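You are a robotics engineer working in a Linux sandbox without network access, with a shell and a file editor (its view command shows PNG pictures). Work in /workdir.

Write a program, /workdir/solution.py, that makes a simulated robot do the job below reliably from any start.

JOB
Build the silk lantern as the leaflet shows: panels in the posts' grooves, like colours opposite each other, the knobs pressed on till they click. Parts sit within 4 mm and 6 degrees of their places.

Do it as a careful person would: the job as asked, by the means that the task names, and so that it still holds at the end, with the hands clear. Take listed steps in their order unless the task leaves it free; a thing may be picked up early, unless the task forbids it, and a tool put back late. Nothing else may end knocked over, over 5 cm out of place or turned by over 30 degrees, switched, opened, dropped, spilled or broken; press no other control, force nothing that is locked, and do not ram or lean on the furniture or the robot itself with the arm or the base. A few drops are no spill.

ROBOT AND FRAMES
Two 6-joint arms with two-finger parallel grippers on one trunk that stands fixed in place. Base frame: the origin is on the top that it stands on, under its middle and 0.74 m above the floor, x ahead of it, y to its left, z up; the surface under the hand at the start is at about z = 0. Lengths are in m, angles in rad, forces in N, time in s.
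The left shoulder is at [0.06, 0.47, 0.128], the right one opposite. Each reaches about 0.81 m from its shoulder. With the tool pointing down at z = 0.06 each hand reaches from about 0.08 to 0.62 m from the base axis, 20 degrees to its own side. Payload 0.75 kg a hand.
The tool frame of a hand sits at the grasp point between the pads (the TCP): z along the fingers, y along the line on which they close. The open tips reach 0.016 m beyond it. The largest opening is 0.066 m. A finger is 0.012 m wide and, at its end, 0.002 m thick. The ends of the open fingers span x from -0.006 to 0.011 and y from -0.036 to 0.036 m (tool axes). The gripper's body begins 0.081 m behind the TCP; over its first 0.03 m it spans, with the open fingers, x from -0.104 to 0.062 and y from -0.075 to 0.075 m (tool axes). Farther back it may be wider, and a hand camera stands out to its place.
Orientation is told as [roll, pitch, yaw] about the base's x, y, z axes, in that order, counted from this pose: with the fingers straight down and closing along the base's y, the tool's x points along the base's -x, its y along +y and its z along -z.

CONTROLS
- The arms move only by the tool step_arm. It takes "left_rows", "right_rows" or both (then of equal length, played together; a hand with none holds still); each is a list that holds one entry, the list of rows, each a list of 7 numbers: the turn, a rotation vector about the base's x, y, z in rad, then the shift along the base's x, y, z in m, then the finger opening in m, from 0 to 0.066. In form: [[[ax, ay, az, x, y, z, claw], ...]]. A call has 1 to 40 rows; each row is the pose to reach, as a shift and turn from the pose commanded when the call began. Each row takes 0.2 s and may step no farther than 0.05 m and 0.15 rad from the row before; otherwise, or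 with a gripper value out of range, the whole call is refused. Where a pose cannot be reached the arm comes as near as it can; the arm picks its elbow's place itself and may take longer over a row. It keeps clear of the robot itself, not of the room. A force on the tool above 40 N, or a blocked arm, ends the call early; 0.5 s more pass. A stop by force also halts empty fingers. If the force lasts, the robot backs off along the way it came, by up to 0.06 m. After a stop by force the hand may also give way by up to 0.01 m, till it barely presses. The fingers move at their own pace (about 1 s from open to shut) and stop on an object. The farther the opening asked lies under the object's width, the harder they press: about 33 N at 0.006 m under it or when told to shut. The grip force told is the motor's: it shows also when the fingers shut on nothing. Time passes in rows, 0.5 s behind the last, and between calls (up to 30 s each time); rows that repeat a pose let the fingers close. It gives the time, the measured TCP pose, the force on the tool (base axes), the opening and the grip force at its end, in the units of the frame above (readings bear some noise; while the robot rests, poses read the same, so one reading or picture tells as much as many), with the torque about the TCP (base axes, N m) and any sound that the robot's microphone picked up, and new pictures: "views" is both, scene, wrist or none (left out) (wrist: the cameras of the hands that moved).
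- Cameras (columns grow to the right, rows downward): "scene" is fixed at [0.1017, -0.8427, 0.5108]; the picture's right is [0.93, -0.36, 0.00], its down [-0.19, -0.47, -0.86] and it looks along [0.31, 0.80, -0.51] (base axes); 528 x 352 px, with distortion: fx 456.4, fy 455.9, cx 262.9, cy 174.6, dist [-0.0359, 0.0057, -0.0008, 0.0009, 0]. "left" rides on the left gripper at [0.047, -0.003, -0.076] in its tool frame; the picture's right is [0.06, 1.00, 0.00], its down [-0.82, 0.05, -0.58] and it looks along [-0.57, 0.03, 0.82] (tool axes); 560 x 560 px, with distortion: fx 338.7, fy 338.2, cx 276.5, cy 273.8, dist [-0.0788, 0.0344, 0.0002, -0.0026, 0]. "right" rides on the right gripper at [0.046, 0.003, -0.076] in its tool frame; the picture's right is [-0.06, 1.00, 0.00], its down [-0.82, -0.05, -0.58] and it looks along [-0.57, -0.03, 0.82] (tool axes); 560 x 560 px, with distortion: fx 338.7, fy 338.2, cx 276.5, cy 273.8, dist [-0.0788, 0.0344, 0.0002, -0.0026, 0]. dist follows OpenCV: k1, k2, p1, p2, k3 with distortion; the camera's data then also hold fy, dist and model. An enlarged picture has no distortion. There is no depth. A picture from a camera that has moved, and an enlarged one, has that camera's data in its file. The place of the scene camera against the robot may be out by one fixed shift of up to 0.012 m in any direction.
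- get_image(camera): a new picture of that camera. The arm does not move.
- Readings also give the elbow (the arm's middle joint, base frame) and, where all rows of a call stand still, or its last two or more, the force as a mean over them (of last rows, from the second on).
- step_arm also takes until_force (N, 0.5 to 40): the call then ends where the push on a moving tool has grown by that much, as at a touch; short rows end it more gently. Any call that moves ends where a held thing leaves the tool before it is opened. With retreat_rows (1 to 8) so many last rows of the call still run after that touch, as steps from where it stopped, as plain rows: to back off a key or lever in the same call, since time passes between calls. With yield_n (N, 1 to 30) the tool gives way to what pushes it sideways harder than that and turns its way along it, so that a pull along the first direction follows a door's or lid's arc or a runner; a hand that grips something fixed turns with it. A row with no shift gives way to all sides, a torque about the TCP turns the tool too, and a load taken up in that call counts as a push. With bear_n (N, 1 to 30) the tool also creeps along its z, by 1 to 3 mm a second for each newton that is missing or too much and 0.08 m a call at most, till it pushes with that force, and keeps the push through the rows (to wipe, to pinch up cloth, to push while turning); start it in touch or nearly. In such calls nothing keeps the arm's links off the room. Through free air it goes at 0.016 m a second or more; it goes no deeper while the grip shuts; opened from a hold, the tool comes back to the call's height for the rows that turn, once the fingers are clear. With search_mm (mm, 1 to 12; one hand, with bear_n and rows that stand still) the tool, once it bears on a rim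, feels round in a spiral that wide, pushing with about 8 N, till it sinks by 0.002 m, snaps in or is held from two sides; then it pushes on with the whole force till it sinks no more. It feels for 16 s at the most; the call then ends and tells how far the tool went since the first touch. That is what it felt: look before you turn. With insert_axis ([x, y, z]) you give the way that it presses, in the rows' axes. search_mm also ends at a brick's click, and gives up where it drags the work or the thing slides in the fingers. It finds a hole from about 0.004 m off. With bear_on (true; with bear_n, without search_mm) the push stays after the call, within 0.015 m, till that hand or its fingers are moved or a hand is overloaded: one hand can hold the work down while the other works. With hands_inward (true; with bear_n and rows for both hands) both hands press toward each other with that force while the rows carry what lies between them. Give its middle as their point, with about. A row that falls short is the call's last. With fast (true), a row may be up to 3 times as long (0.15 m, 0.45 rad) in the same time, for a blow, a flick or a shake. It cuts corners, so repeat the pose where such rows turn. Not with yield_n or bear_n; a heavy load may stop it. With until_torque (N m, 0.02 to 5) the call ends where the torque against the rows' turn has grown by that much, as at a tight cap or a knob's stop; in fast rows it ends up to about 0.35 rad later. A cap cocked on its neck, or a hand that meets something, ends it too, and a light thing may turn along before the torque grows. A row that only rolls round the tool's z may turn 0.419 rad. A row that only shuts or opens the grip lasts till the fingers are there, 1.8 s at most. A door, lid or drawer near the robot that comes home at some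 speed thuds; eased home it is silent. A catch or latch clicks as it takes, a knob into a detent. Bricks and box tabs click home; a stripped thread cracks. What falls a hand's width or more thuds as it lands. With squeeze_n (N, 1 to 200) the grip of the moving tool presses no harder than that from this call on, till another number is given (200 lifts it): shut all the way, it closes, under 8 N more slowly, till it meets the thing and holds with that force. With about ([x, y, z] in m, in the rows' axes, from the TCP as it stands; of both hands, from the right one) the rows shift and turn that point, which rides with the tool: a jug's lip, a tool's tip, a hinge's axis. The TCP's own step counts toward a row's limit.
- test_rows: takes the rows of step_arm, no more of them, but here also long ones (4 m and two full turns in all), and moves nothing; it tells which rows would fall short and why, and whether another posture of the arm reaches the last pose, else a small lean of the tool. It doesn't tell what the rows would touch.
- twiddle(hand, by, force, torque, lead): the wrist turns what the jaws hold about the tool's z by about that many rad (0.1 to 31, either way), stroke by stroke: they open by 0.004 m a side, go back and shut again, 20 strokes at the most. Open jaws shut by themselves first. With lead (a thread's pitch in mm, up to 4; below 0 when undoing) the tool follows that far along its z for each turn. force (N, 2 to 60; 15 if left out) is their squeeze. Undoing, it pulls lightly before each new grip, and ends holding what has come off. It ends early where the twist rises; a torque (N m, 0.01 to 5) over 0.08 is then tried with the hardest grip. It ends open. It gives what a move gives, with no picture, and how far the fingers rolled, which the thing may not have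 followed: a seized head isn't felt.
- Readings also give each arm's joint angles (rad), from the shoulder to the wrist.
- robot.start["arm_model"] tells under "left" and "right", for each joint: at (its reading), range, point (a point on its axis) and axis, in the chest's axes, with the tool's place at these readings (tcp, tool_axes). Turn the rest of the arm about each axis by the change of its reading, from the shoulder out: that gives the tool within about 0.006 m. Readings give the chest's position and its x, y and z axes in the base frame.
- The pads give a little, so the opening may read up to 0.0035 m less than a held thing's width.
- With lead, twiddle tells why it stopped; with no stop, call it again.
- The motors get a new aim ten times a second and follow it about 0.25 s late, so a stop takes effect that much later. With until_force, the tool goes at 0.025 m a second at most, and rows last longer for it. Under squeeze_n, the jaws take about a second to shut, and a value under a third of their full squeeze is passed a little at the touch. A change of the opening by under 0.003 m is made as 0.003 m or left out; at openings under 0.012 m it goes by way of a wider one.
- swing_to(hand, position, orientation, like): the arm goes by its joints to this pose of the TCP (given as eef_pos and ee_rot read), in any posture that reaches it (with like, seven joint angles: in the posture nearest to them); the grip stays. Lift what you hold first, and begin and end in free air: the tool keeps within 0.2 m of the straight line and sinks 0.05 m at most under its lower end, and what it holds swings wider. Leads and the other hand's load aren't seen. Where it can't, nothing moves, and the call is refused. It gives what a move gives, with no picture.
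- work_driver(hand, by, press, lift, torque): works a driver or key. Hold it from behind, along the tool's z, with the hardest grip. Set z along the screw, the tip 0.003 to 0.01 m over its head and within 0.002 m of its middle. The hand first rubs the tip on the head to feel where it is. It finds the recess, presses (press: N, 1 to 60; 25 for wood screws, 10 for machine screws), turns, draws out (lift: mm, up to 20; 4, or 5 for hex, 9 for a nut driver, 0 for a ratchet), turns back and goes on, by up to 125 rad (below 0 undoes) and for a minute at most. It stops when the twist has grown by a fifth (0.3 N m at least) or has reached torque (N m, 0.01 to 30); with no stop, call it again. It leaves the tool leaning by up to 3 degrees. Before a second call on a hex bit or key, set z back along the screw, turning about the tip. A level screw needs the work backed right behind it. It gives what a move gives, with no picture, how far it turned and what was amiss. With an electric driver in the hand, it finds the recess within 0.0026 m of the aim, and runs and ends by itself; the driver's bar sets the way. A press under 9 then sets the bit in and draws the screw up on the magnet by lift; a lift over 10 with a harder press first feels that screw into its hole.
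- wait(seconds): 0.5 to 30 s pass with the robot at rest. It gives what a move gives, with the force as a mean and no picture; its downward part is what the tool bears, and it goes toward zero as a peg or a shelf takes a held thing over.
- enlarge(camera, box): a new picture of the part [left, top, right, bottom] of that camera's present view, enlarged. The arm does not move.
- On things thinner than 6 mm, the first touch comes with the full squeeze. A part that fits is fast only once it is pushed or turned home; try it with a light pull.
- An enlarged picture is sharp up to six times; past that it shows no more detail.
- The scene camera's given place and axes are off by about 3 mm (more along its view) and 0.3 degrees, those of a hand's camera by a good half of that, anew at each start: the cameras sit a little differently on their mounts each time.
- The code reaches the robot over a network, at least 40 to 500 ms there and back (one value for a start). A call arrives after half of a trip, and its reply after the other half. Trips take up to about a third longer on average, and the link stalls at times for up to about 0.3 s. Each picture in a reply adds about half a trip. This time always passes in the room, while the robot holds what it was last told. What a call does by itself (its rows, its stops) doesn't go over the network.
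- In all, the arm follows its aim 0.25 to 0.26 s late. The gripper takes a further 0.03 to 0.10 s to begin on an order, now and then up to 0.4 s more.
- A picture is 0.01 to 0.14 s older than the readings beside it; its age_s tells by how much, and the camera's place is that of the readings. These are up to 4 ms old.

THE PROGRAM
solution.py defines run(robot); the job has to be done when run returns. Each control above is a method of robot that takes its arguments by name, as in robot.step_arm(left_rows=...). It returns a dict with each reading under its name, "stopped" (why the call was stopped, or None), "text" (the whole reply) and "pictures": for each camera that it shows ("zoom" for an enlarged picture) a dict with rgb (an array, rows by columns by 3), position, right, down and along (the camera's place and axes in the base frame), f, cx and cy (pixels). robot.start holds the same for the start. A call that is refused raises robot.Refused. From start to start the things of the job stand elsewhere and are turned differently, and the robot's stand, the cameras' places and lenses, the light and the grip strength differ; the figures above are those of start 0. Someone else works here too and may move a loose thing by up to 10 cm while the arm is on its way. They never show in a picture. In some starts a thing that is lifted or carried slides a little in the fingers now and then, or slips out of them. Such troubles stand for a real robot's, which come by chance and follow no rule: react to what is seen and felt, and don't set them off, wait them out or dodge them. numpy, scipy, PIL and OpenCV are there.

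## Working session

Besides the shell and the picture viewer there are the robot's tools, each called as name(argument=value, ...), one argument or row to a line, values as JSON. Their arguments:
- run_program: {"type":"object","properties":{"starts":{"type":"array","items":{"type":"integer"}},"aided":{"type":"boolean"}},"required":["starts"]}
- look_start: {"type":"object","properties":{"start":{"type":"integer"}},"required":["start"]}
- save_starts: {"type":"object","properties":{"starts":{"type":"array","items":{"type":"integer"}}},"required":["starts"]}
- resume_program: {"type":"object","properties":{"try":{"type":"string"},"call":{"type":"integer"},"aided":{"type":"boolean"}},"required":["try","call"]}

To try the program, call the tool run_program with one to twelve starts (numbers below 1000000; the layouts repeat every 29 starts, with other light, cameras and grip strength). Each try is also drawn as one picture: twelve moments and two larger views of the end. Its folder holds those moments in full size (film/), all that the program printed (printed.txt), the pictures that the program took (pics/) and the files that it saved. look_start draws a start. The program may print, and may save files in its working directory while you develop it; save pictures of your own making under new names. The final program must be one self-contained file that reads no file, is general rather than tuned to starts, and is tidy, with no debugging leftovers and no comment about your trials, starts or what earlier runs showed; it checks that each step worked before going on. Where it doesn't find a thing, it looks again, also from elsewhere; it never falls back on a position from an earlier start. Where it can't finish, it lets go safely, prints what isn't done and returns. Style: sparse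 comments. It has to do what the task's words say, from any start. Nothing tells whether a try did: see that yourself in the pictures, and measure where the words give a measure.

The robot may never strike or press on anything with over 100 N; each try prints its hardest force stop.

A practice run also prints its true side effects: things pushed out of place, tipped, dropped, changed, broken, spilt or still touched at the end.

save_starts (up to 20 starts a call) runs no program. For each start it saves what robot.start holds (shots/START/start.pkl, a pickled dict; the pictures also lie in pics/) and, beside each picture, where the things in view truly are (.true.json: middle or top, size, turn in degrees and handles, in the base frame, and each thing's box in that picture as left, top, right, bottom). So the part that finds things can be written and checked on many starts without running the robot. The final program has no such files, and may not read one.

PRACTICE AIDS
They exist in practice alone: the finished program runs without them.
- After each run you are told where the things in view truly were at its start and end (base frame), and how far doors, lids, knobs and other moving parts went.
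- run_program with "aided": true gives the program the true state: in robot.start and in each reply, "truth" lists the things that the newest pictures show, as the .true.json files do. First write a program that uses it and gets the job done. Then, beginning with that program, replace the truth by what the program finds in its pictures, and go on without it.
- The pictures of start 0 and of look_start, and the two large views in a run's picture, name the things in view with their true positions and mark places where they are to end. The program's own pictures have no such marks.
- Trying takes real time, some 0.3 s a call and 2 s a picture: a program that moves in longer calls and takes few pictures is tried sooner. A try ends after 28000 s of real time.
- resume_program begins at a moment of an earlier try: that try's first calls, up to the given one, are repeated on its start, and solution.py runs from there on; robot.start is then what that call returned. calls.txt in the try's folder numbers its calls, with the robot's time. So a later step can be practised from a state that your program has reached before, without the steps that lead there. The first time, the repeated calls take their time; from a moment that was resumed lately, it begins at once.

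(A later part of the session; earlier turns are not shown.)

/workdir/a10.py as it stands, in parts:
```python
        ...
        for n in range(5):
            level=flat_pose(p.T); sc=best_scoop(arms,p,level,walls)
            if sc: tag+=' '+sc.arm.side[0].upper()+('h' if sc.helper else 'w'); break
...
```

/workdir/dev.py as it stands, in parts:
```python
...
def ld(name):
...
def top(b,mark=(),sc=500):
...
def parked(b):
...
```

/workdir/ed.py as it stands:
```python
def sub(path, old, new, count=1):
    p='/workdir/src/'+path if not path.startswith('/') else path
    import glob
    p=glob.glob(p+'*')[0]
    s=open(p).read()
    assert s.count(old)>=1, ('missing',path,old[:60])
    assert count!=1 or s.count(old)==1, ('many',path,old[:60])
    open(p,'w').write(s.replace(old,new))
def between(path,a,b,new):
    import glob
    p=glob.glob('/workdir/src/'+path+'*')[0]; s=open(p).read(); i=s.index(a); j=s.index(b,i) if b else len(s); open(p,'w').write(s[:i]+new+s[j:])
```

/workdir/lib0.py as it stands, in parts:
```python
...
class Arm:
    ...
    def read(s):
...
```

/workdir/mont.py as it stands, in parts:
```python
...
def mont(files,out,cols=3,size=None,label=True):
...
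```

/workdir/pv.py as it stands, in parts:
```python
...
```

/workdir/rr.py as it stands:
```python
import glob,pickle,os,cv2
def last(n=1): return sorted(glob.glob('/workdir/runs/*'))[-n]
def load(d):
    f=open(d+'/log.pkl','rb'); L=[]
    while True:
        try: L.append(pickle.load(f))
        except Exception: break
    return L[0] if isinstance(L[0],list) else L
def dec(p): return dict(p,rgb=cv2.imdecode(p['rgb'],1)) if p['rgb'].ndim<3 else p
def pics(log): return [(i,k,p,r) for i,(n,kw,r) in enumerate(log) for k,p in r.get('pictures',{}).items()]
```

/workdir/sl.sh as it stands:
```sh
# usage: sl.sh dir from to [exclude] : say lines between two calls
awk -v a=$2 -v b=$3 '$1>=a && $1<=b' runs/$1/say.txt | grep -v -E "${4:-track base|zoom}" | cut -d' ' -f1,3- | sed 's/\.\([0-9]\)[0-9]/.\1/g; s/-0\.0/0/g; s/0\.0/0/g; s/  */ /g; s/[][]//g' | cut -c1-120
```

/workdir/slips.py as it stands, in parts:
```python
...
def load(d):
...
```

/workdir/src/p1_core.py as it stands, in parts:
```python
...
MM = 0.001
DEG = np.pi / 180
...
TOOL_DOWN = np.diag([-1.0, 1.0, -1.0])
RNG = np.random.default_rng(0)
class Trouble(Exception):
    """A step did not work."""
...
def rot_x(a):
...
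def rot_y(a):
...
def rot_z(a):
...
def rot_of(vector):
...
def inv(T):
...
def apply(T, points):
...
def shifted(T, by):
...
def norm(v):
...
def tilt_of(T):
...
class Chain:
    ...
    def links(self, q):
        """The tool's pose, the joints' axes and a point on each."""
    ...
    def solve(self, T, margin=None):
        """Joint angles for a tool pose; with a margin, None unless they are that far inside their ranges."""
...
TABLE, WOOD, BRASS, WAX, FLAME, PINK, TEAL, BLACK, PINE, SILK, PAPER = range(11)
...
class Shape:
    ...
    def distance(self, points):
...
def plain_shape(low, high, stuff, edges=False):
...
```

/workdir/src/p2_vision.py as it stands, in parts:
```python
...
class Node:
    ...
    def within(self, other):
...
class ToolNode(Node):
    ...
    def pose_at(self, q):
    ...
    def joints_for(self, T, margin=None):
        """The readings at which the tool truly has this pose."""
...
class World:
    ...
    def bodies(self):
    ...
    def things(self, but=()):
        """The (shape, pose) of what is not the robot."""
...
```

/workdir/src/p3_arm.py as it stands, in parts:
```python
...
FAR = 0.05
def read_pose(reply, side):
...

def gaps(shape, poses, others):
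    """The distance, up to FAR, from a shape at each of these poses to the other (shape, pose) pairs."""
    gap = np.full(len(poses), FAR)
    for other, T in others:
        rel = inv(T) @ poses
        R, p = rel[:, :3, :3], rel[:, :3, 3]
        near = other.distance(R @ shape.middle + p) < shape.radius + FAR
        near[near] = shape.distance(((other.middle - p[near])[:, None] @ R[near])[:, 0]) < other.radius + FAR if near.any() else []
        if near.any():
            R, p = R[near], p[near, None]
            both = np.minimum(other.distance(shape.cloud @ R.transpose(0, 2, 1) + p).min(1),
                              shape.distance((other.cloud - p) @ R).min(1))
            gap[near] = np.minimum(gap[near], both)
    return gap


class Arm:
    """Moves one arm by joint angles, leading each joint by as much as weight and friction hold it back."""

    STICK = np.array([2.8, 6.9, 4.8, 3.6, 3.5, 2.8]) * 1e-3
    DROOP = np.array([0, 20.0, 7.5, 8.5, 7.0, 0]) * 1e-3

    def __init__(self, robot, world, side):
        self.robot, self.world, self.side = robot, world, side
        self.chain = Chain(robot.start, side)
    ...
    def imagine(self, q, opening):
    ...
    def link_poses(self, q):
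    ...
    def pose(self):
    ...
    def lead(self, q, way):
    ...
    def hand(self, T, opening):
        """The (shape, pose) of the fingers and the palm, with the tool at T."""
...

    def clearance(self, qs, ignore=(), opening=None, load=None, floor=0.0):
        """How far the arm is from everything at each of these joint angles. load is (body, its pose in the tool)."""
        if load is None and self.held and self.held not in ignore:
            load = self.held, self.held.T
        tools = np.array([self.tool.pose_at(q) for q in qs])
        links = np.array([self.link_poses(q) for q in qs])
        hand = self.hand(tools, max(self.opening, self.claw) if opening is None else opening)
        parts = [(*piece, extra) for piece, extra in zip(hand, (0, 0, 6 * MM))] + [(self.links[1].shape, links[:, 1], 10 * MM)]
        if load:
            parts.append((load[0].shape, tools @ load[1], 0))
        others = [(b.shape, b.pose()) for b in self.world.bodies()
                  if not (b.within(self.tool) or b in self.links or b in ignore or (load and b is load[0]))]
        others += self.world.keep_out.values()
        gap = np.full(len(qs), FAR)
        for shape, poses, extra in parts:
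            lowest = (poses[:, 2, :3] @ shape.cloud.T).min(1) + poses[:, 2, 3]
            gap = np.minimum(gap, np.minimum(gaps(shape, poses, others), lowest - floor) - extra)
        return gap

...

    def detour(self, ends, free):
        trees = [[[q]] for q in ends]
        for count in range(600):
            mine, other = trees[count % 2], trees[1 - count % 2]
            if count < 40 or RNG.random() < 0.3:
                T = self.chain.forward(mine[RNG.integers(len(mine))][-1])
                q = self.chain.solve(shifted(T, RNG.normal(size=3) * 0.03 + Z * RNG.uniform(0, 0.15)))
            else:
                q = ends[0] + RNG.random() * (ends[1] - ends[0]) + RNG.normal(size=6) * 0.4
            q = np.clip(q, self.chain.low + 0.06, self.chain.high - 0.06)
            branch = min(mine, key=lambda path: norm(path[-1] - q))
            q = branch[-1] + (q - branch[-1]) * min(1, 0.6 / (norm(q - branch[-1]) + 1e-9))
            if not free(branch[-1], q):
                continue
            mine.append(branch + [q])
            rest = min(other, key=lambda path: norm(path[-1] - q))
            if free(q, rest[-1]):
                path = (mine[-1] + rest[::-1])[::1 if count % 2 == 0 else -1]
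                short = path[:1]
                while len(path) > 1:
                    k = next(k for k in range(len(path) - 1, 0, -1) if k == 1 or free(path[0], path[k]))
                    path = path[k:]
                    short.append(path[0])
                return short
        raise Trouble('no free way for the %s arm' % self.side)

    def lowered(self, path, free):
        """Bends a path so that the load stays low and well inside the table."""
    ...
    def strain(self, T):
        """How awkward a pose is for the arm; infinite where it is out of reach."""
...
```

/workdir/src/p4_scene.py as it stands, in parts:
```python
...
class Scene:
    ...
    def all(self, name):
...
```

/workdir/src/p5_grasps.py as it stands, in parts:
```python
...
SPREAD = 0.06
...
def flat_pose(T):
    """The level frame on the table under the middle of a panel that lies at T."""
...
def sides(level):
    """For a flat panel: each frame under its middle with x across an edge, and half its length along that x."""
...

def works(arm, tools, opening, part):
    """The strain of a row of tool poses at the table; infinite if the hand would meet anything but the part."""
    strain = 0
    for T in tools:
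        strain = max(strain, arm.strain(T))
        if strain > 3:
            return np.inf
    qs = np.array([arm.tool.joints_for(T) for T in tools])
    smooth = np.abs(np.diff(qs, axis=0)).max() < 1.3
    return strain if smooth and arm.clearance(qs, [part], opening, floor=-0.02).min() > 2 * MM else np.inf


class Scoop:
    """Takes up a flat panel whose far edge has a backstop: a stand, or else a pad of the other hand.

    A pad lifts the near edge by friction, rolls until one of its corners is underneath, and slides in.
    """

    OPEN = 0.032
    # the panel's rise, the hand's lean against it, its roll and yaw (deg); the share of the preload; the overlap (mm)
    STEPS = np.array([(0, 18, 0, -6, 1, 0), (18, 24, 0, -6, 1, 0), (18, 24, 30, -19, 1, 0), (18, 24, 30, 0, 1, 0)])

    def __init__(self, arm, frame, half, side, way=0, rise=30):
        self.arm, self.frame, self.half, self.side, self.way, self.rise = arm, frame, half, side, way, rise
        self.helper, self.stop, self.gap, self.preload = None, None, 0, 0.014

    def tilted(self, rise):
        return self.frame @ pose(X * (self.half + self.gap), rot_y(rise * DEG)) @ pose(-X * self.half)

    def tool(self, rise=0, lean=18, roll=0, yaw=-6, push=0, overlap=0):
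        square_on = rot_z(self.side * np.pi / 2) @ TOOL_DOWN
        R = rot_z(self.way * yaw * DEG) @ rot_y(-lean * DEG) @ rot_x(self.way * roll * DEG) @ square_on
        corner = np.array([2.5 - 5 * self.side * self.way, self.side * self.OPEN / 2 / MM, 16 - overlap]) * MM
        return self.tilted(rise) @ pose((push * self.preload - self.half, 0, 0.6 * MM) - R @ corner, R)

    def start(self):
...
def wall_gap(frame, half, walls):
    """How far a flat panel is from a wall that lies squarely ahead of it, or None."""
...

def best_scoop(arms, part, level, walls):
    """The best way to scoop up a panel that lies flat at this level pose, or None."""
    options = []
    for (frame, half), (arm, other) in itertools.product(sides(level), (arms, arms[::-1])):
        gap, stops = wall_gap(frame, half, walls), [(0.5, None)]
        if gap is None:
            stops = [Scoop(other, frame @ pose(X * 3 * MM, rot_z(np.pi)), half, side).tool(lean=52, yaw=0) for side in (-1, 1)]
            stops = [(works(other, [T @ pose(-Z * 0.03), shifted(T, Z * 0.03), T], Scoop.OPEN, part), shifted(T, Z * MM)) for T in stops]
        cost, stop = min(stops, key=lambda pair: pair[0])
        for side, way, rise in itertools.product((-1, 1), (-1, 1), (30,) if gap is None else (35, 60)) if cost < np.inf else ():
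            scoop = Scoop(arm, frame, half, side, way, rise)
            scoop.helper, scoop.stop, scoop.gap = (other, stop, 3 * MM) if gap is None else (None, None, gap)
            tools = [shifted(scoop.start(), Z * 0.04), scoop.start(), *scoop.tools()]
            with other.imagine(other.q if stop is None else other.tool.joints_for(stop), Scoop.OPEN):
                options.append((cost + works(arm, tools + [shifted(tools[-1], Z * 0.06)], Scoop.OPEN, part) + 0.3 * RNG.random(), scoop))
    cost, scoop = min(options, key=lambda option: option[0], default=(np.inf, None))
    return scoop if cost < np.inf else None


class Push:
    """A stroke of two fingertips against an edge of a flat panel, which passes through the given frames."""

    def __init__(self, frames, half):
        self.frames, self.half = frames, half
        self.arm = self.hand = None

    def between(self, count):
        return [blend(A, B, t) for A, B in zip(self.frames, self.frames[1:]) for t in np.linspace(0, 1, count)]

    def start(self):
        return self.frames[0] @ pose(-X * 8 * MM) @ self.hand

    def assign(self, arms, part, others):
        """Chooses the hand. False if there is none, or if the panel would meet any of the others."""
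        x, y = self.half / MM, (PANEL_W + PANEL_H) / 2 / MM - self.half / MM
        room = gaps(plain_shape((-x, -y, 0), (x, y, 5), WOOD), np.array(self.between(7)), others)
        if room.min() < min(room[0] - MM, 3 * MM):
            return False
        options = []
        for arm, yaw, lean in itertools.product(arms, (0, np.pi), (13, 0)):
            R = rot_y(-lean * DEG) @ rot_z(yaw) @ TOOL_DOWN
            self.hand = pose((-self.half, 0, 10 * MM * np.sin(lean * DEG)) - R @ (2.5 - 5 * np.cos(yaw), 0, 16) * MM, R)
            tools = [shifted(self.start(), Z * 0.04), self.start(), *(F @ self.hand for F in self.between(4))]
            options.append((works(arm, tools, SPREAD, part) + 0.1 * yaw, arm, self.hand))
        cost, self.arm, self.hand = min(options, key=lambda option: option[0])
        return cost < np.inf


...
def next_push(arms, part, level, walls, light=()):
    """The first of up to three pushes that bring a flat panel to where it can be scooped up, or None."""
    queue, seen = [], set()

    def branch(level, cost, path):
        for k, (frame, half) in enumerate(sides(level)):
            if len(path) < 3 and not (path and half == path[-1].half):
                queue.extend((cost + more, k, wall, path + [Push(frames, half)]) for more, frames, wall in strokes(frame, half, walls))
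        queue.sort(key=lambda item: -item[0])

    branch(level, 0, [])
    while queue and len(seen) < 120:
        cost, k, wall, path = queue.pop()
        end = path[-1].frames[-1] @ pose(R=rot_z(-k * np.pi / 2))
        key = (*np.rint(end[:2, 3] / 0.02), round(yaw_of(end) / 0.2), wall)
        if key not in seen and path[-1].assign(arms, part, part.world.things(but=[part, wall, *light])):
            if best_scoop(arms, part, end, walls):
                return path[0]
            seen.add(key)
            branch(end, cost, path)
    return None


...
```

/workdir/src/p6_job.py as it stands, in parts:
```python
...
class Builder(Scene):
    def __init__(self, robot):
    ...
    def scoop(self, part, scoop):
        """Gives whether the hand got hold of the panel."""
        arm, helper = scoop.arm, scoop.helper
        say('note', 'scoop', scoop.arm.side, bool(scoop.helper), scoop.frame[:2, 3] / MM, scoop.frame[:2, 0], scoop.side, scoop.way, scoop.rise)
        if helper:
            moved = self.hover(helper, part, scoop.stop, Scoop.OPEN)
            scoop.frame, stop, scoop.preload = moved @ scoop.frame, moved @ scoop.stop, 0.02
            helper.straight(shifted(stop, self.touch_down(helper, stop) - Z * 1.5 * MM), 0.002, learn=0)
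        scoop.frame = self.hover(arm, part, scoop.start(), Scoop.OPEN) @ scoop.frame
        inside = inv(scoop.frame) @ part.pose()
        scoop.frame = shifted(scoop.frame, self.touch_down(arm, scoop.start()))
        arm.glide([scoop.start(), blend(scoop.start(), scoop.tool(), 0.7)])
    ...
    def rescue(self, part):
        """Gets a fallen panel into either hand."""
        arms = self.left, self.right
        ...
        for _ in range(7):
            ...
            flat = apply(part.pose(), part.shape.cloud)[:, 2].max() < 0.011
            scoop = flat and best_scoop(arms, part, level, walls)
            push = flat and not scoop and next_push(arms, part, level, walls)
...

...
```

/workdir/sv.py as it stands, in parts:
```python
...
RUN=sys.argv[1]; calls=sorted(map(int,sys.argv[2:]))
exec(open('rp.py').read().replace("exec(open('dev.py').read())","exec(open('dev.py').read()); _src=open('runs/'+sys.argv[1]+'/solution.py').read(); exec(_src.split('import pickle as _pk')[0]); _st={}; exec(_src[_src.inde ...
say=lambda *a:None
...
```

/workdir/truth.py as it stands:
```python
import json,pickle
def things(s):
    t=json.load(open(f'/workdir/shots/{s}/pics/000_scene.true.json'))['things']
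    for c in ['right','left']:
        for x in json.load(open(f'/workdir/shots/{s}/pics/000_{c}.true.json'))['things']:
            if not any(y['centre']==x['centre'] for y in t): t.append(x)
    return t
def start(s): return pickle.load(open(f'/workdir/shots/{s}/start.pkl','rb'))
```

```bash
cd /workdir && export OMP_NUM_THREADS=1 && ./sl.sh 047_start106 186 214 "track base|zoom|guess" | head -30; sed -i "s/exec(_src\[_src.index('SCEN='):\] if 'SCEN=' in _src else '')/exec(_src[_src.index('SCEN='):] if 'SCEN=' in _src else _src[_src.index('SEED='):] if 'SEED=' in _src else '')/" sv.py res.py; (python sv.py 047_start100 66 >/dev/null 2>&1 &); python sv.py 047_start106 186 192 299 2>&1 | tail -2; ls states | grep 047
```

```text
186 track panel 0.3 0.4 0.5 0.4 425 394 240 255 0.7 0.7 0.2 0.5 18981 16939 8926 8138
186 track panel 0.8 0.8 0.8 0.8 392 370 244 256 0.9 0.9 0.4 0.6 18969 17533 9293 8138
186 track panel 0.4 0.1 0.1 0.2 151 236 157 194 0.4 0 0.1 0.7 2412 9363 6694 5478
186 track panel 0.8 0.8 0.8 0.8 421 370 244 257 0.9 0.9 0.4 0.6 18465 17321 9275 8120
186 track panel 0.4 0.4 0.4 0.4 388 356 240 271 0.6 0.6 0.2 0.4 16810 18811 9012 8454
186 track panel 0.8 0.8 0.8 0.8 419 371 246 258 0.9 0.9 0.4 0.6 18465 17185 9371 8201
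186 track panel 0.4 0.4 0.5 0.4 389 360 239 275 0.6 0.6 0.2 0.4 17193 18908 9217 8655
186 track panel 0.8 0.8 0.8 0.9 389 369 242 259 0.9 0.9 0.4 0.6 19288 17632 9210 8223
186 track panel 0.8 0.8 0.8 0.9 391 370 241 258 0.9 0.9 0.4 0.6 18864 17432 9332 8345
186 track panel 0.8 0.8 0.8 0.9 389 372 243 258 0.9 0.9 0.4 0.6 19109 17190 9318 8227
186 track panel 0.8 0.7 0.8 0.8 388 367 241 258 0.9 0.9 0.4 0.6 19603 17664 9379 8105
186 track panel 0.8 0.8 0.8 0.9 392 369 243 259 0.9 0.9 0.4 0.6 19028 17503 9290 8418
186 track panel 0.8 0.7 0.8 0.8 390 367 243 258 0.9 0.9 0.4 0.6 19353 17736 9195 8049
186 track panel 0.8 0.7 0.8 0.8 388 367 242 258 0.9 0.9 0.4 0.6 19294 17137 9435 8063
186 note found panel 1.5 169.5 167.5 2.5 90
187 note aside False frame right 0.2 -0.5 0 0 -1.0
189 track frame 0.8 349 0.9 54009
191 track frame 0.9 360 0.8 66694
195 grip frame 27.2 0.4 0 0.3 1.4
199 track frame 0 433 0.7 78506
199 track frame 0 334 0.8 74621
199 track frame 0 331 0.8 65836
210 track panel 0.9 0.9 0.8 300 262 247 0.9 0.6 0.6 10090 9387 8360
210 track panel 0.9 0.9 0.8 300 263 248 0.9 0.6 0.6 10062 9716 8708
210 track panel 0.1 0 0 153 152 152 0.5 0.2 0 3692 6626 6125
210 track panel 0.9 0.9 0.8 297 263 246 0.9 0.6 0.6 9970 8898 8511
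210 track panel 0.9 0.9 0.8 298 262 248 0.9 0.6 0.6 9926 9318 8717
210 track panel 0.9 0.9 0.8 300 262 248 0.9 0.6 0.6 10116 9503 8954
210 track panel 0.9 0.9 0.8 300 262 248 0.8 0.5 0.6 10341 10110 8710
210 track panel 0.1 0 0 144 157 261 0.4 0.4 0.1 3514 8415 11127
Setback: cannot get hold of the fallen panel
end of log 300
047_start100_66.pkl
047_start106_186.pkl
047_start106_192.pkl
047_start106_299.pkl
```

View /workdir/runs/047_start106/film.png

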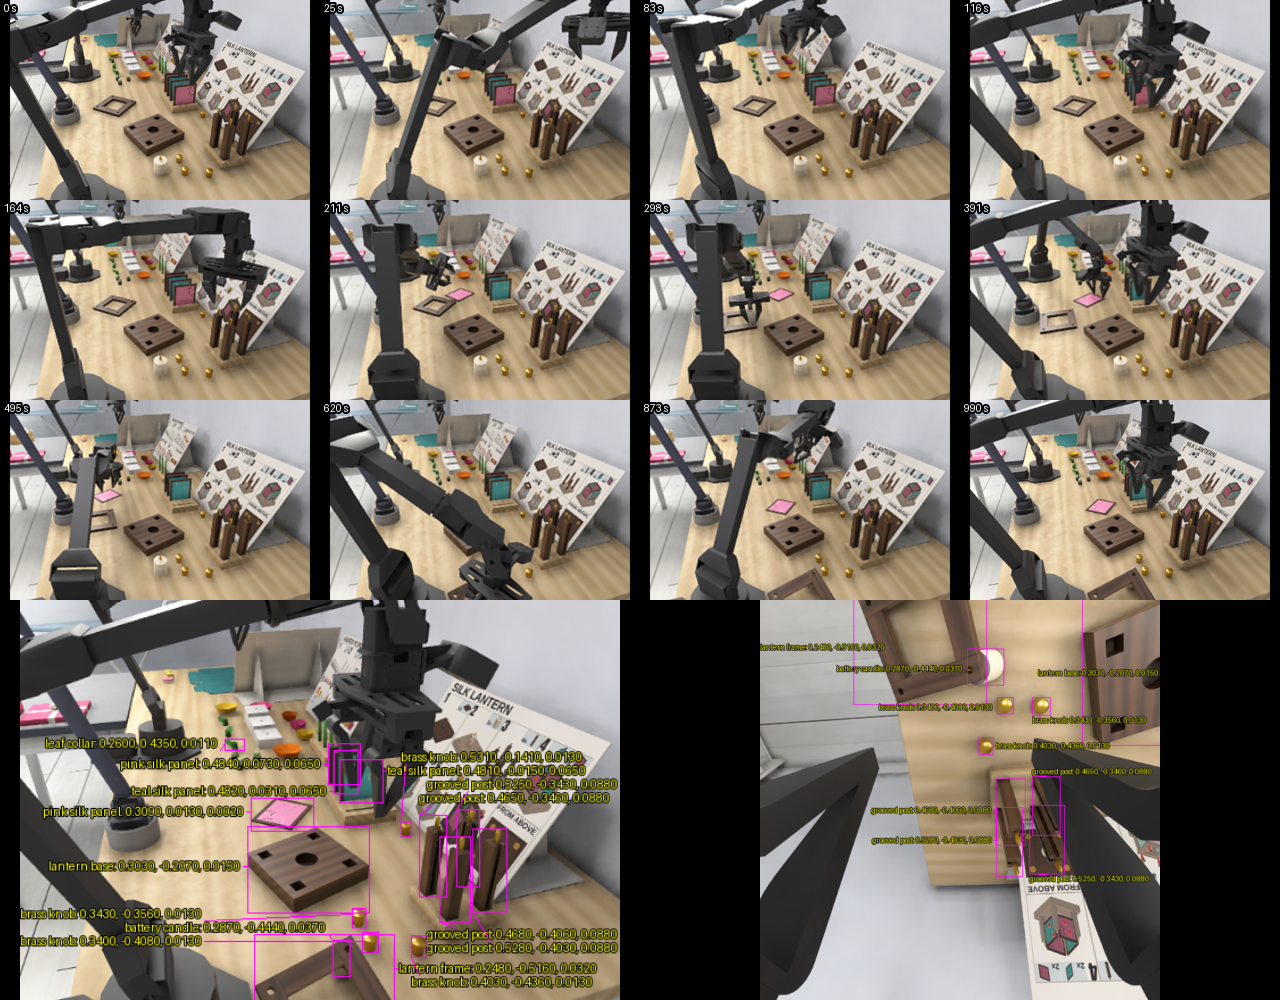

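```bash
cd /workdir && export OMP_NUM_THREADS=1 && rm -f v/a.png; python pv.py 047_start106 4 300 94 103 191 199; python - <<'E'
exec(open('/workdir/dev.py').read())
L=load('/workdir/runs/047_start106')
for i in range(195,204):
    n,kw,r=L[i]; print(i,n,len(kw.get('right_rows',[[]])[0]),r['right_eef_pos'],r['right_ee_rot'],r['right_opening'],r['right_ft_force'],r.get('heard'))
E
```

```text
195 step_arm 2 [0.1696, -0.0711, 0.0158] [0.003, -0.016, 1.548] 0.0272 [-0.9, 0.0, 9.1] None
196 step_arm 6 [0.1696, -0.0726, 0.048] [0.005, -0.007, 1.546] 0.0272 [-0.2, 0.1, -3.4] None
197 step_arm 40 [0.2622, -0.4606, 0.0859] [0.337, -0.01, 0.426] 0.0272 [2.8, 0.3, -0.1] None
198 step_arm 10 [0.2422, -0.5579, 0.0578] [0.0, -0.042, 0.401] 0.0295 [5.6, 2.5, 3.7] NoneTraceback (most recent call last):
  File "<stdin>", line 4, in <module>
KeyError: 'right_eef_pos'
```

View /workdir/v/a.png

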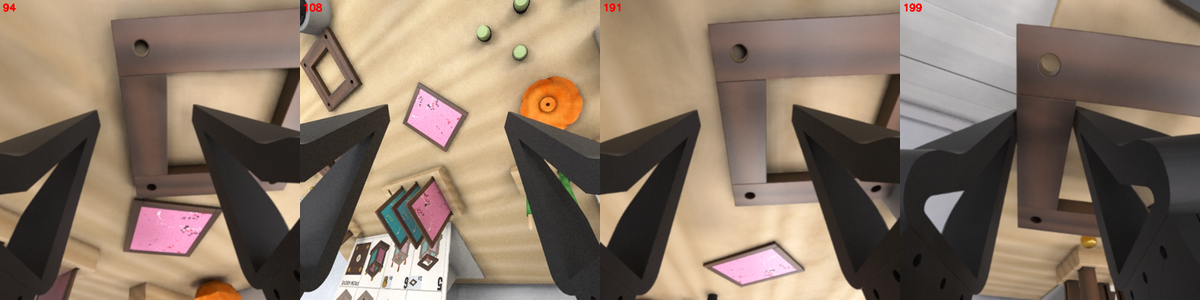

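```bash
cd /workdir && export OMP_NUM_THREADS=1 && python sv.py 047_start106 196 >/dev/null 2>&1; python - <<'E'
exec(open('/workdir/dev.py').read())
L=load('/workdir/runs/047_start106'); b=ld('047_start106_196'); a=b.right; c=b.all('candle')[0]; print('candle',c.pose()[:3,3].round(3), a.held.name)
T0=a.command
for i in (197,198):
    rows=np.array(L[i][1]['right_rows'][0])
    for k,r in enumerate(rows):
        T=pose(T0[:3,3]+r[3:6],rot_of(r[:3])@T0[:3,:3]); q=a.chain.solve(T); q=q-a.lead(q,0); F=a.tool.pose_at(q)@a.held.T
        if (i==198 or k>27) and k%2==0: print(i,k,F[:3,3].round(3),'tilt %.0f'%(tilt_of(F)/DEG),'gap %.0f'%(gaps(a.held.shape,F[None],[(c.shape,c.pose())])[0]*1000),'all %.0f'%(a.clearance([q])[0]*1000))
    T0=T
E
```

```text
candle [ 0.275 -0.378 -0.   ] frame
197 28 [ 0.318 -0.324  0.187] tilt 9 gap 50 all 27
197 30 [ 0.318 -0.352  0.178] tilt 13 gap 50 all 28
197 32 [ 0.317 -0.363  0.175] tilt 15 gap 50 all 32
197 34 [ 0.313 -0.369  0.166] tilt 15 gap 50 all 30
197 36 [ 0.293 -0.385  0.136] tilt 16 gap 50 all 27
197 38 [ 0.263 -0.398  0.1  ] tilt 18 gap 35 all 28
198 0 [ 0.248 -0.402  0.086] tilt 19 gap 21 all 21
198 2 [ 0.244 -0.411  0.079] tilt 18 gap 18 all 18
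198 4 [ 0.241 -0.444  0.063] tilt 11 gap 10 all 10
198 6 [ 0.232 -0.485  0.047] tilt 3 gap 4 all 4
198 8 [ 0.227 -0.501  0.041] tilt 0 gap 16 all -0
```

```bash
cd /workdir && export OMP_NUM_THREADS=1 && cat > /tmp/e.py <<'E'
import sys; sys.path.insert(0,'/workdir')
from ed import *
between('p3','def gaps(','class Arm','''def gap_table(shape, poses, others):
    """The distance, up to FAR, from a shape at each of these poses to each of the other (shape, pose) pairs."""
    table = np.full((len(poses), len(others)), FAR)
    for gap, (other, T) in zip(table.T, others):
        rel = inv(T) @ poses
        R, p = rel[:, :3, :3], rel[:, :3, 3]
        near = other.distance(R @ shape.middle + p) < shape.radius + FAR
        near[near] = shape.distance(((other.middle - p[near])[:, None] @ R[near])[:, 0]) < other.radius + FAR if near.any() else []
        if near.any():
            R, p = R[near], p[near, None]
            gap[near] = np.minimum(other.distance(shape.cloud @ R.transpose(0, 2, 1) + p).min(1),
                                   shape.distance((other.cloud - p) @ R).min(1)).clip(max=FAR)
    return table


def gaps(shape, poses, others):
    return gap_table(shape, poses, others).min(1, initial=FAR)


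''')
between('p3','    def clearance(','        tools = np.array','''    def clearances(self, qs, ignore=(), opening=None, load=None, floor=0.0):
        """How far each piece of the arm is from each thing, at each of these joint angles. load is (body, its pose in the tool)."""
        if load is None and self.held and self.held not in ignore:
            load = self.held, self.held.T
''')
between('p3','        gap = np.full(len(qs), FAR)','    def detour(','''        tables = []
        for shape, poses, extra in parts:
            lowest = (poses[:, 2, :3] @ shape.cloud.T).min(1) + poses[:, 2, 3]
            tables.append(np.c_[gap_table(shape, poses, others), lowest - floor] - extra)
        return np.hstack(tables)

    def clearance(self, *arguments, **options):
        return self.clearances(*arguments, **options).min(1)

    def route(self, goal, margin=0.022):
        """A joint path to the goal that keeps clear of things, and of the table where it can."""
        ends = np.array([self.q, goal])
        for floor in (0.07, 0.03, 0.0):
            if (self.clearance(ends, floor=floor) >= np.minimum(self.clearance(ends), margin)).all():
                break
        end_gaps = self.clearances(ends, floor=floor) - 1.5 * MM

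        def free(a, b):
            qs = np.linspace(a, b, int(norm(a - b) / 0.035) + 2)
            away = np.maximum(norm(qs[:, None] - ends) - 0.15, 0)
            need = np.minimum((end_gaps + 0.04 * away[..., None]).min(1), margin)
            return all((self.clearances(qs[k::4], floor=floor) >= need[k::4]).all() for k in (2, 0, 1, 3) if k < len(qs))

        for extra in (0.015, 0):
            end_gaps = np.minimum(end_gaps, end_gaps.min(1, keepdims=True) + extra)
            path = list(ends) if free(*ends) else self.detour(ends, free)
            if path:
                return (self.lowered(path, free) if self.held else path)[1:]
        raise Trouble('no free way for the %s arm' % self.side)

''')
sub('p3','''                return short
        raise Trouble('no free way for the %s arm' % self.side)
''','''                return short
        return None
''')
sub('p3','for count in range(600):','for count in range(450):')
E
python /tmp/e.py; cat > g5.py <<'E'
exec(open('dev.py').read())
def why(arm,q,part,opening,floor=-.02,need=.002):
    T=arm.tool.pose_at(q); hand=arm.hand(T[None],opening); parts=[(n,*p,e) for n,p,e in zip('ffp',hand,(0,0,.006))]+[('l',arm.links[1].shape,np.array(arm.link_poses(q))[1:],.01)]
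    others=[(b.name,b.shape,b.pose()) for b in arm.world.bodies() if not (b.within(arm.tool) or b in arm.links or b is part)]+[(k,*v) for k,v in arm.world.keep_out.items()]
    r=[(gaps(s,P,[(so,To)])[0]-e,n+':'+no[:5]) for n,s,P,e in parts for no,so,To in others]+[(apply(P[0],s.cloud)[:,2].min()-floor-e,n+':tab') for n,s,P,e in parts]
    g,n=min(r); return '%s%.0f'%(n,g*1000) if g<need else '.'
E
python - <<'E'
exec(open('/workdir/g5.py').read())
L=load('/workdir/runs/047_start106'); b=ld('047_start106_196'); a=b.right
q=a.chain.solve(read_pose(L[198][2],'right')); print(why(a,q,a.held,.028,0,.03))
ims=[]
for name in ('047_start100_66','047_start106_299'):
    b=ld(name); parked(b); part=[p for p in b.all('panel') if not p.parent][0]; ims.append(top(b,[part]))
mont(ims,'v/a.png',2,330)
E
```

```text
p:right7
```

View /workdir/v/a.png

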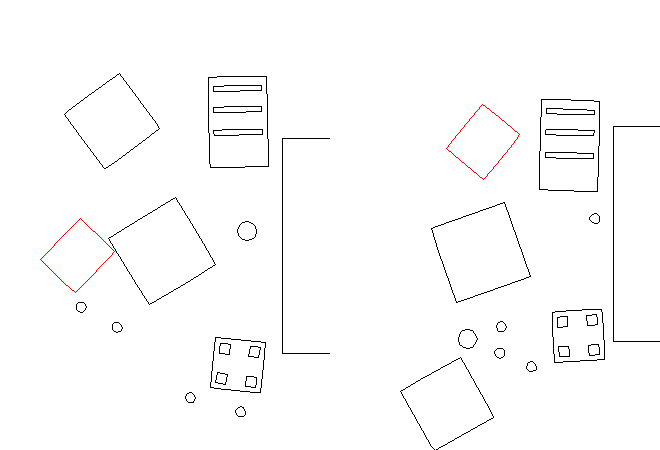

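```bash
cd /workdir && export OMP_NUM_THREADS=1 && cat > g6.py <<'E'
exec(open('/workdir/g5.py').read())
for name in sys.argv[1:]:
    b=ld(name); parked(b); part=[p for p in b.all('panel') if not p.parent][0]; level=flat_pose(part.pose()); print(name)
    for frame,half in sides(level):
        out=[]
        for arm, yaw, lean in itertools.product((b.left,b.right), (0, np.pi), (13, 0)):
            R = rot_y(-lean * DEG) @ rot_z(yaw) @ TOOL_DOWN
            hand = pose((-half, 0, 10 * MM * np.sin(lean * DEG)) - R @ (2.5 - 5 * np.cos(yaw), 0, 16) * MM, R)
            Ts=[shifted(frame@pose(-X*.008)@hand,Z*.04),frame@hand,frame@pose(X*.05)@hand]
            out.append(arm.side[0]+':'+','.join('S' if arm.strain(T)>3 else why(arm,arm.tool.joints_for(T),part,SPREAD) for T in Ts))
        print(' ',frame[:2,0].round(1),' '.join(out))
E
python g6.py 047_start100_66 047_start106_299; python - <<'E'
exec(open('/workdir/dev.py').read())
b=ld('047_start106_299'); c=b.right.chain; print(c.low.round(2),c.high.round(2),c.upper,c.fore,c.hand,c.bend)
for lean in (-30,-13,0,13,30,45):
    print(lean,[r for r in np.arange(.1,.8,.01).round(2) if b.right.strain(pose(c.shoulder*(1,1,0)+(r,0,.018),rot_y(-lean*DEG)@TOOL_DOWN))<3][-1])
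E
```

```text
047_start100_66
  [-0.7  0.7] l:S,S,S l:S,S,S l:S,S,S l:S,S,S r:p:ph0-10,p:ph3-8,p:ph3-8 r:p:ph3-8,p:ph3-8,p:ph3-8 r:p:ph3-8,p:ph3-8,p:ph3-8 r:p:ph3-8,p:ph3-8,p:ph3-6
  [-0.7 -0.7] l:S,S,S l:S,S,S l:S,S,S l:S,S,S r:p:ph3-24,p:ph3-25,p:ph3-25 r:p:ph3-24,p:ph3-25,p:ph3-4 r:p:ph3-24,p:ph3-25,p:ph3-18 r:p:ph3-24,p:ph3-25,p:ph31
  [ 0.7 -0.7] l:S,S,S l:S,S,S l:S,S,S l:S,S,S r:.,.,. r:.,.,p:ph3-5 r:p:pole-8,p:pole-3,p:ph3-2 r:.,.,p:ph3-7
  [0.7 0.7] l:S,S,S l:S,S,S l:S,S,S l:S,S,S r:.,.,p:ph30 r:.,.,p:ph31 r:p:right2,.,. r:.,.,.
047_start106_299
  [ 0.8 -0.6] l:.,.,. l:.,.,. l:.,.,. l:.,.,. r:.,.,. r:.,.,. r:.,.,. r:.,.,.
  [0.6 0.8] l:.,.,. l:.,.,. l:.,.,. l:.,.,. r:.,.,. r:.,.,. r:.,.,. r:.,.,.
  [-0.8  0.6] l:S,S,. l:.,p:panel-9,. l:S,S,. l:.,p:panel2,. r:p:panel-4,p:panel-24,. r:.,p:panel-9,. r:p:panel-3,p:panel-20,. r:.,p:panel2,.
  [-0.6 -0.8] l:p:panel-4,p:panel-22,p:panel-1 l:.,p:panel-4,. l:p:panel-4,p:panel-18,. l:.,p:panel-0,. r:S,S,S r:S,S,. r:S,S,S r:S,S,.
[-3.05 -1.82  0.46 -3.05  0.22 -3.05] [3.05 1.22 3.11 3.05 2.2  3.05] 0.3059129614776072 0.2999994833328884 0.2 0.19587542177675774
-30 0.49
-13 0.55
0 0.59
13 0.64
30 0.69
45 0.74
```

```bash
cd /workdir && export OMP_NUM_THREADS=1 && cat > /tmp/e.py <<'E'
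import sys; sys.path.insert(0,'/workdir')
from ed import *
between('p5','def works(','class Scoop','''def works(arm, tools, opening, part):
    """The cost of a row of tool poses at the table; infinite if the hand would meet anything but the part."""
    strain = 0
    for T in tools:
        strain = max(strain, arm.strain(T))
        if strain > 3:
            return np.inf
    qs = np.array([arm.tool.joints_for(T) for T in tools])
    room = arm.clearance(qs, [part], opening, floor=-0.02).min() if np.abs(np.diff(qs, axis=0)).max() < 1.3 else -1
    return strain + 2 * np.exp(-room / (4 * MM)) if room > -MM else np.inf


''')
between('p5','    def __init__(self, arm, frame, half, side, way=0','    def tilted','''    def __init__(self, arm, frame, half, side, way=0, rise=30, lean=0):
        self.arm, self.frame, self.half, self.side, self.way, self.rise, self.lean = arm, frame, half, side, way, rise, lean
        self.helper, self.stop, self.gap, self.preload = None, None, 0, 0.014

''')
sub('p5',"rot_y(-lean * DEG) @ rot_x(self.way * roll * DEG)","rot_y(-min(lean + self.lean, 80) * DEG) @ rot_x(self.way * roll * DEG)")
between('p5','def best_scoop(','class Push','''def scoops(arms, part, level, walls):
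    """Each (cost, way) to scoop up a panel that lies flat at this level pose."""
    for (frame, half), (arm, other) in itertools.product(sides(level), (arms, arms[::-1])):
        gap, stops = wall_gap(frame, half, walls), [(0, None)]
        if gap is None:
            stops = [Scoop(other, frame @ pose(X * 3 * MM, rot_z(np.pi)), half, side).tool(lean=52, yaw=0) for side in (-1, 1)]
            stops = [(works(other, [T @ pose(-Z * 0.03), shifted(T, Z * 0.03), T], Scoop.OPEN, part) / 2, shifted(T, Z * MM)) for T in stops]
        cost, stop = min(stops, key=lambda pair: pair[0])
        for lean, side, way, rise in itertools.product((0, 10), (-1, 1), (-1, 1), (30,) if gap is None else (35, 60)) if cost < np.inf else ():
            scoop = Scoop(arm, frame, half, side, way, rise, lean)
            scoop.helper, scoop.stop, scoop.gap = (other, stop, 3 * MM) if gap is None else (None, None, gap)
            tools = [shifted(scoop.start(), Z * 0.04), scoop.start(), *scoop.tools()]
            with other.imagine(other.q if stop is None else other.tool.joints_for(stop), Scoop.OPEN):
                total = cost + works(arm, tools + [shifted(tools[-1], Z * 0.06)], Scoop.OPEN, part)
            if total < np.inf:
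                yield total, scoop


''')
between('p5','        options = []\n        for arm, yaw, lean in itertools.product(arms, (0, np.pi), (13, 0)):','        cost, self.arm','''        options = []
        for arm, yaw, lean in itertools.product(arms, (0, np.pi), (13, 30, -8, -25)):
            R = rot_y(-lean * DEG) @ rot_z(yaw) @ TOOL_DOWN
            toe, overhang = (2.5 - 5 * np.cos(yaw), 0, 16), 4 * np.tan(max(0, 13 - lean) * DEG)
            self.hand = pose((np.array([-x - overhang, 0, 10 * np.sin(max(0, lean) * DEG)]) - R @ toe) * MM, R)
            tools = [shifted(self.start(), Z * 0.04), self.start(), *(F @ self.hand for F in self.between(4))]
            options.append((works(arm, tools, SPREAD, part) + 0.1 * yaw + abs(lean - 5) / 40, arm, self.hand))
''')
sub('p5',"(13, 30, -8, -25)","(13, -8, -25)")
sub('p5','''            if best_scoop(arms, part, end, walls):
''','''            if any(cost < 2.2 for cost, _ in scoops(arms, part, end, walls)):
''')
sub('p6',"scoop = flat and best_scoop(arms, part, level, walls)","scoop = flat and min(scoops(arms, part, level, walls), key=lambda way: way[0] + RNG.random(), default=(0, None))[1]")
sub('p6',"scoop.way, scoop.rise)","scoop.way, scoop.rise, scoop.lean)")
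E
python /tmp/e.py; sed -i 's/sc=best_scoop(arms,p,level,walls)/sc=min(scoops(arms,p,level,walls),key=lambda w:w[0],default=(0,None))[1]/' a10.py
cat > g7.py <<'E'
exec(open('/workdir/g5.py').read())
import time
for name in sys.argv[1:]:
    b=ld(name); parked(b); arms=(b.left,b.right); walls=[x for x in b.world.bodies() if x is b.base or x.shape.stuff[0]==PINE]
    p=[p for p in b.all('panel') if not p.parent and p.pose()[2,3]<.02][0]; t=time.time(); tag=''
    for n in range(5):
        level=flat_pose(p.T); c,sc=min(scoops(arms,p,level,walls),key=lambda w:w[0],default=(0,None))
        if sc: tag+=' '+sc.arm.side[0].upper()+('h' if sc.helper else 'w')+' %.1f lean %d'%(c,sc.lean); break
        P=next_push(arms,p,level,walls)
        if not P: tag+='XX'; break
        tag+=' '+P.arm.side[0]+str((P.frames[-1][:2,3]*1000).round()); p.T=P.frames[-1]@inv(P.frames[0])@p.T
    print(name,tag,'%.0fs'%(time.time()-t))
E
python g7.py 047_start100_66 047_start106_299 044_start101_358 044_start103_270 044_start103_331 044_start104_416
```

```text
047_start100_66 XX 1s
047_start106_299  l[244.  67.] Lh 0.9 lean 0 3s
044_start101_358  r[ 135. -254.] r[ 147. -231.] r[ 200. -279.] Rw 0.3 lean 10 9s
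044_start103_270 XX 1s
044_start103_331 XX 1s
044_start104_416  r[ 129. -252.] r[  31. -183.] Rh 1.4 lean 10 9s
```

```bash
cd /workdir && export OMP_NUM_THREADS=1 && cat > g6.py <<'E'
exec(open('/workdir/g5.py').read())
ims=[]
for name in sys.argv[1:]:
    b=ld(name); parked(b); part=[p for p in b.all('panel') if not p.parent][0]; level=flat_pose(part.pose()); print(name); ims.append(top(b,[part]))
    for frame,half in sides(level):
        out=[]; x,y=half/MM,105-half/MM
        room=gaps(plain_shape((-x,-y,0),(x,y,5),WOOD),np.array([frame@pose(X*d) for d in (0,.012,.025,.05)]),b.world.things(but=[part]))
        for arm, yaw, lean in itertools.product((b.left,b.right), (0, np.pi), (13, -8,-25,-40)):
            R = rot_y(-lean * DEG) @ rot_z(yaw) @ TOOL_DOWN
            toe, overhang = (2.5 - 5 * np.cos(yaw), 0, 16), 4 * np.tan(max(0, 13 - lean) * DEG)
            hand = pose((np.array([-x - overhang, 0, 10 * np.sin(max(0, lean) * DEG)]) - R @ toe) * MM, R)
            Ts=[shifted(frame@pose(-X*.008)@hand,Z*.04),frame@pose(-X*.008)@hand,frame@pose(X*.025)@hand]
            r=['S' if arm.strain(T)>3 else why(arm,arm.tool.joints_for(T),part,SPREAD,need=-.001) for T in Ts]
            if 'S' not in r: out.append(arm.side[0]+str(lean)+':'+([w for w in r if w!='.'] or ['OK'])[0])
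        print(' ',frame[:2,0].round(1),(room*1000).round(),' '.join(out))
mont(ims,'v/a.png',4,260)
E
rm -f v/a.png; python g6.py 047_start100_66 044_start103_270 044_start103_331
```

```text
047_start100_66
  [-0.7  0.7] [ 4.  7.  9. 19.] r13:p:ph0-10 r-8:p:ph3-8 r-25:p:ph3-6 r-40:p:ph3-3 r13:p:ph3-8 r-8:p:ph3-8 r-25:p:ph3-6 r-40:p:ph3-3
  [-0.7 -0.7] [ 4. 14. 19. 19.] r13:p:ph3-24 r-8:p:ph3-26 r-25:p:ph3-7 r-40:f:base-9 r13:p:ph3-24 r-8:p:ph3-26 r-25:p:ph3-2 r-40:f:base-10
  [ 0.7 -0.7] [ 4.  1. -2. -5.] r13:OK r-8:p:ph3-3 r-25:p:ph3-3 r-40:p:ph3-8 r13:p:pole-8 r-8:p:ph3-6 r-25:p:ph3-6 r-40:p:ph3-8
  [0.7 0.7] [ 4. -5. -5. -5.] r13:OK r-8:OK r-25:p:ph3-5 r-40:p:ph3-5 r13:p:right-3 r-8:OK r-25:p:ph3-5 r-40:p:ph3-3
044_start103_270
  [-0.5 -0.9] [11.  0. -5. -5.] l13:OK l-8:p:post-1 l-25:p:post-22 l13:p:panel-10 l-8:OK l-25:p:post-8 r-25:p:post-22 r13:p:panel-10 r-8:OK r-25:p:post-8
  [ 0.9 -0.5] [11. 11. 10. -2.] l13:OK l-8:p:post-3 l-25:p:post-2 l13:p:pole-2 l-8:p:post-3 l-25:p:post-3 r13:OK r-8:p:post-3 r-25:p:post-2 r-40:p:post-2 r13:p:pole-2 r-8:p:post-3 r-25:p:post-3 r-40:p:post-2
  [0.5 0.9] [11. 20. 17. -3.] l-8:p:post-22 l-25:p:post-6 l-40:f:base-5 l-8:p:post-11 l-25:p:post-5 l-40:f:base-5 r13:p:post-27 r-8:p:post-22 r-25:p:post-6 r-40:f:base-5 r13:p:post-27
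  [-0.9  0.5] [11. 11. 11. 20.] l-8:p:post-2 l-25:p:post-2 l-40:p:post-2 l-25:p:post-2 l-40:p:post-2 r13:p:post-2 r-8:p:post-2 r-25:p:post-2 r-40:p:post-2 r13:p:post-2 r-8:p:post-2 r-25:p:post-2 r-40:p:post-2
044_start103_331
  [-1.  -0.2] [-5. -5. -5.  1.] r13:p:post-24 r-8:p:post-28 r-25:p:post-28 r-40:p:post-24 r13:p:post-18 r-8:p:post-28 r-25:p:post-28 r-40:p:post-21
  [ 0.2 -1. ] [-5. -5. -5. -5.] r13:p:post-24 r-8:p:post-27 r-25:p:post-20 r-40:p:post-26 r13:p:post-24 r-8:p:post-26 r-25:p:post-27 r-40:p:post-26
  [1.  0.2] [-5. -5. -5. -5.] r13:p:post-8 r-8:p:post-22 r-25:p:post-23 r-40:p:post-28 r13:p:post-7 r-8:p:post-6 r-25:p:post-24 r-40:p:post-28
  [-0.2  1. ] [-5. -5. -5. -5.] r13:p:right-31 r-8:p:post-25 r-25:p:post-28 r-40:p:post-28 r13:p:right-20 r-8:p:post-27 r-25:p:post-28 r-40:p:post-26
```

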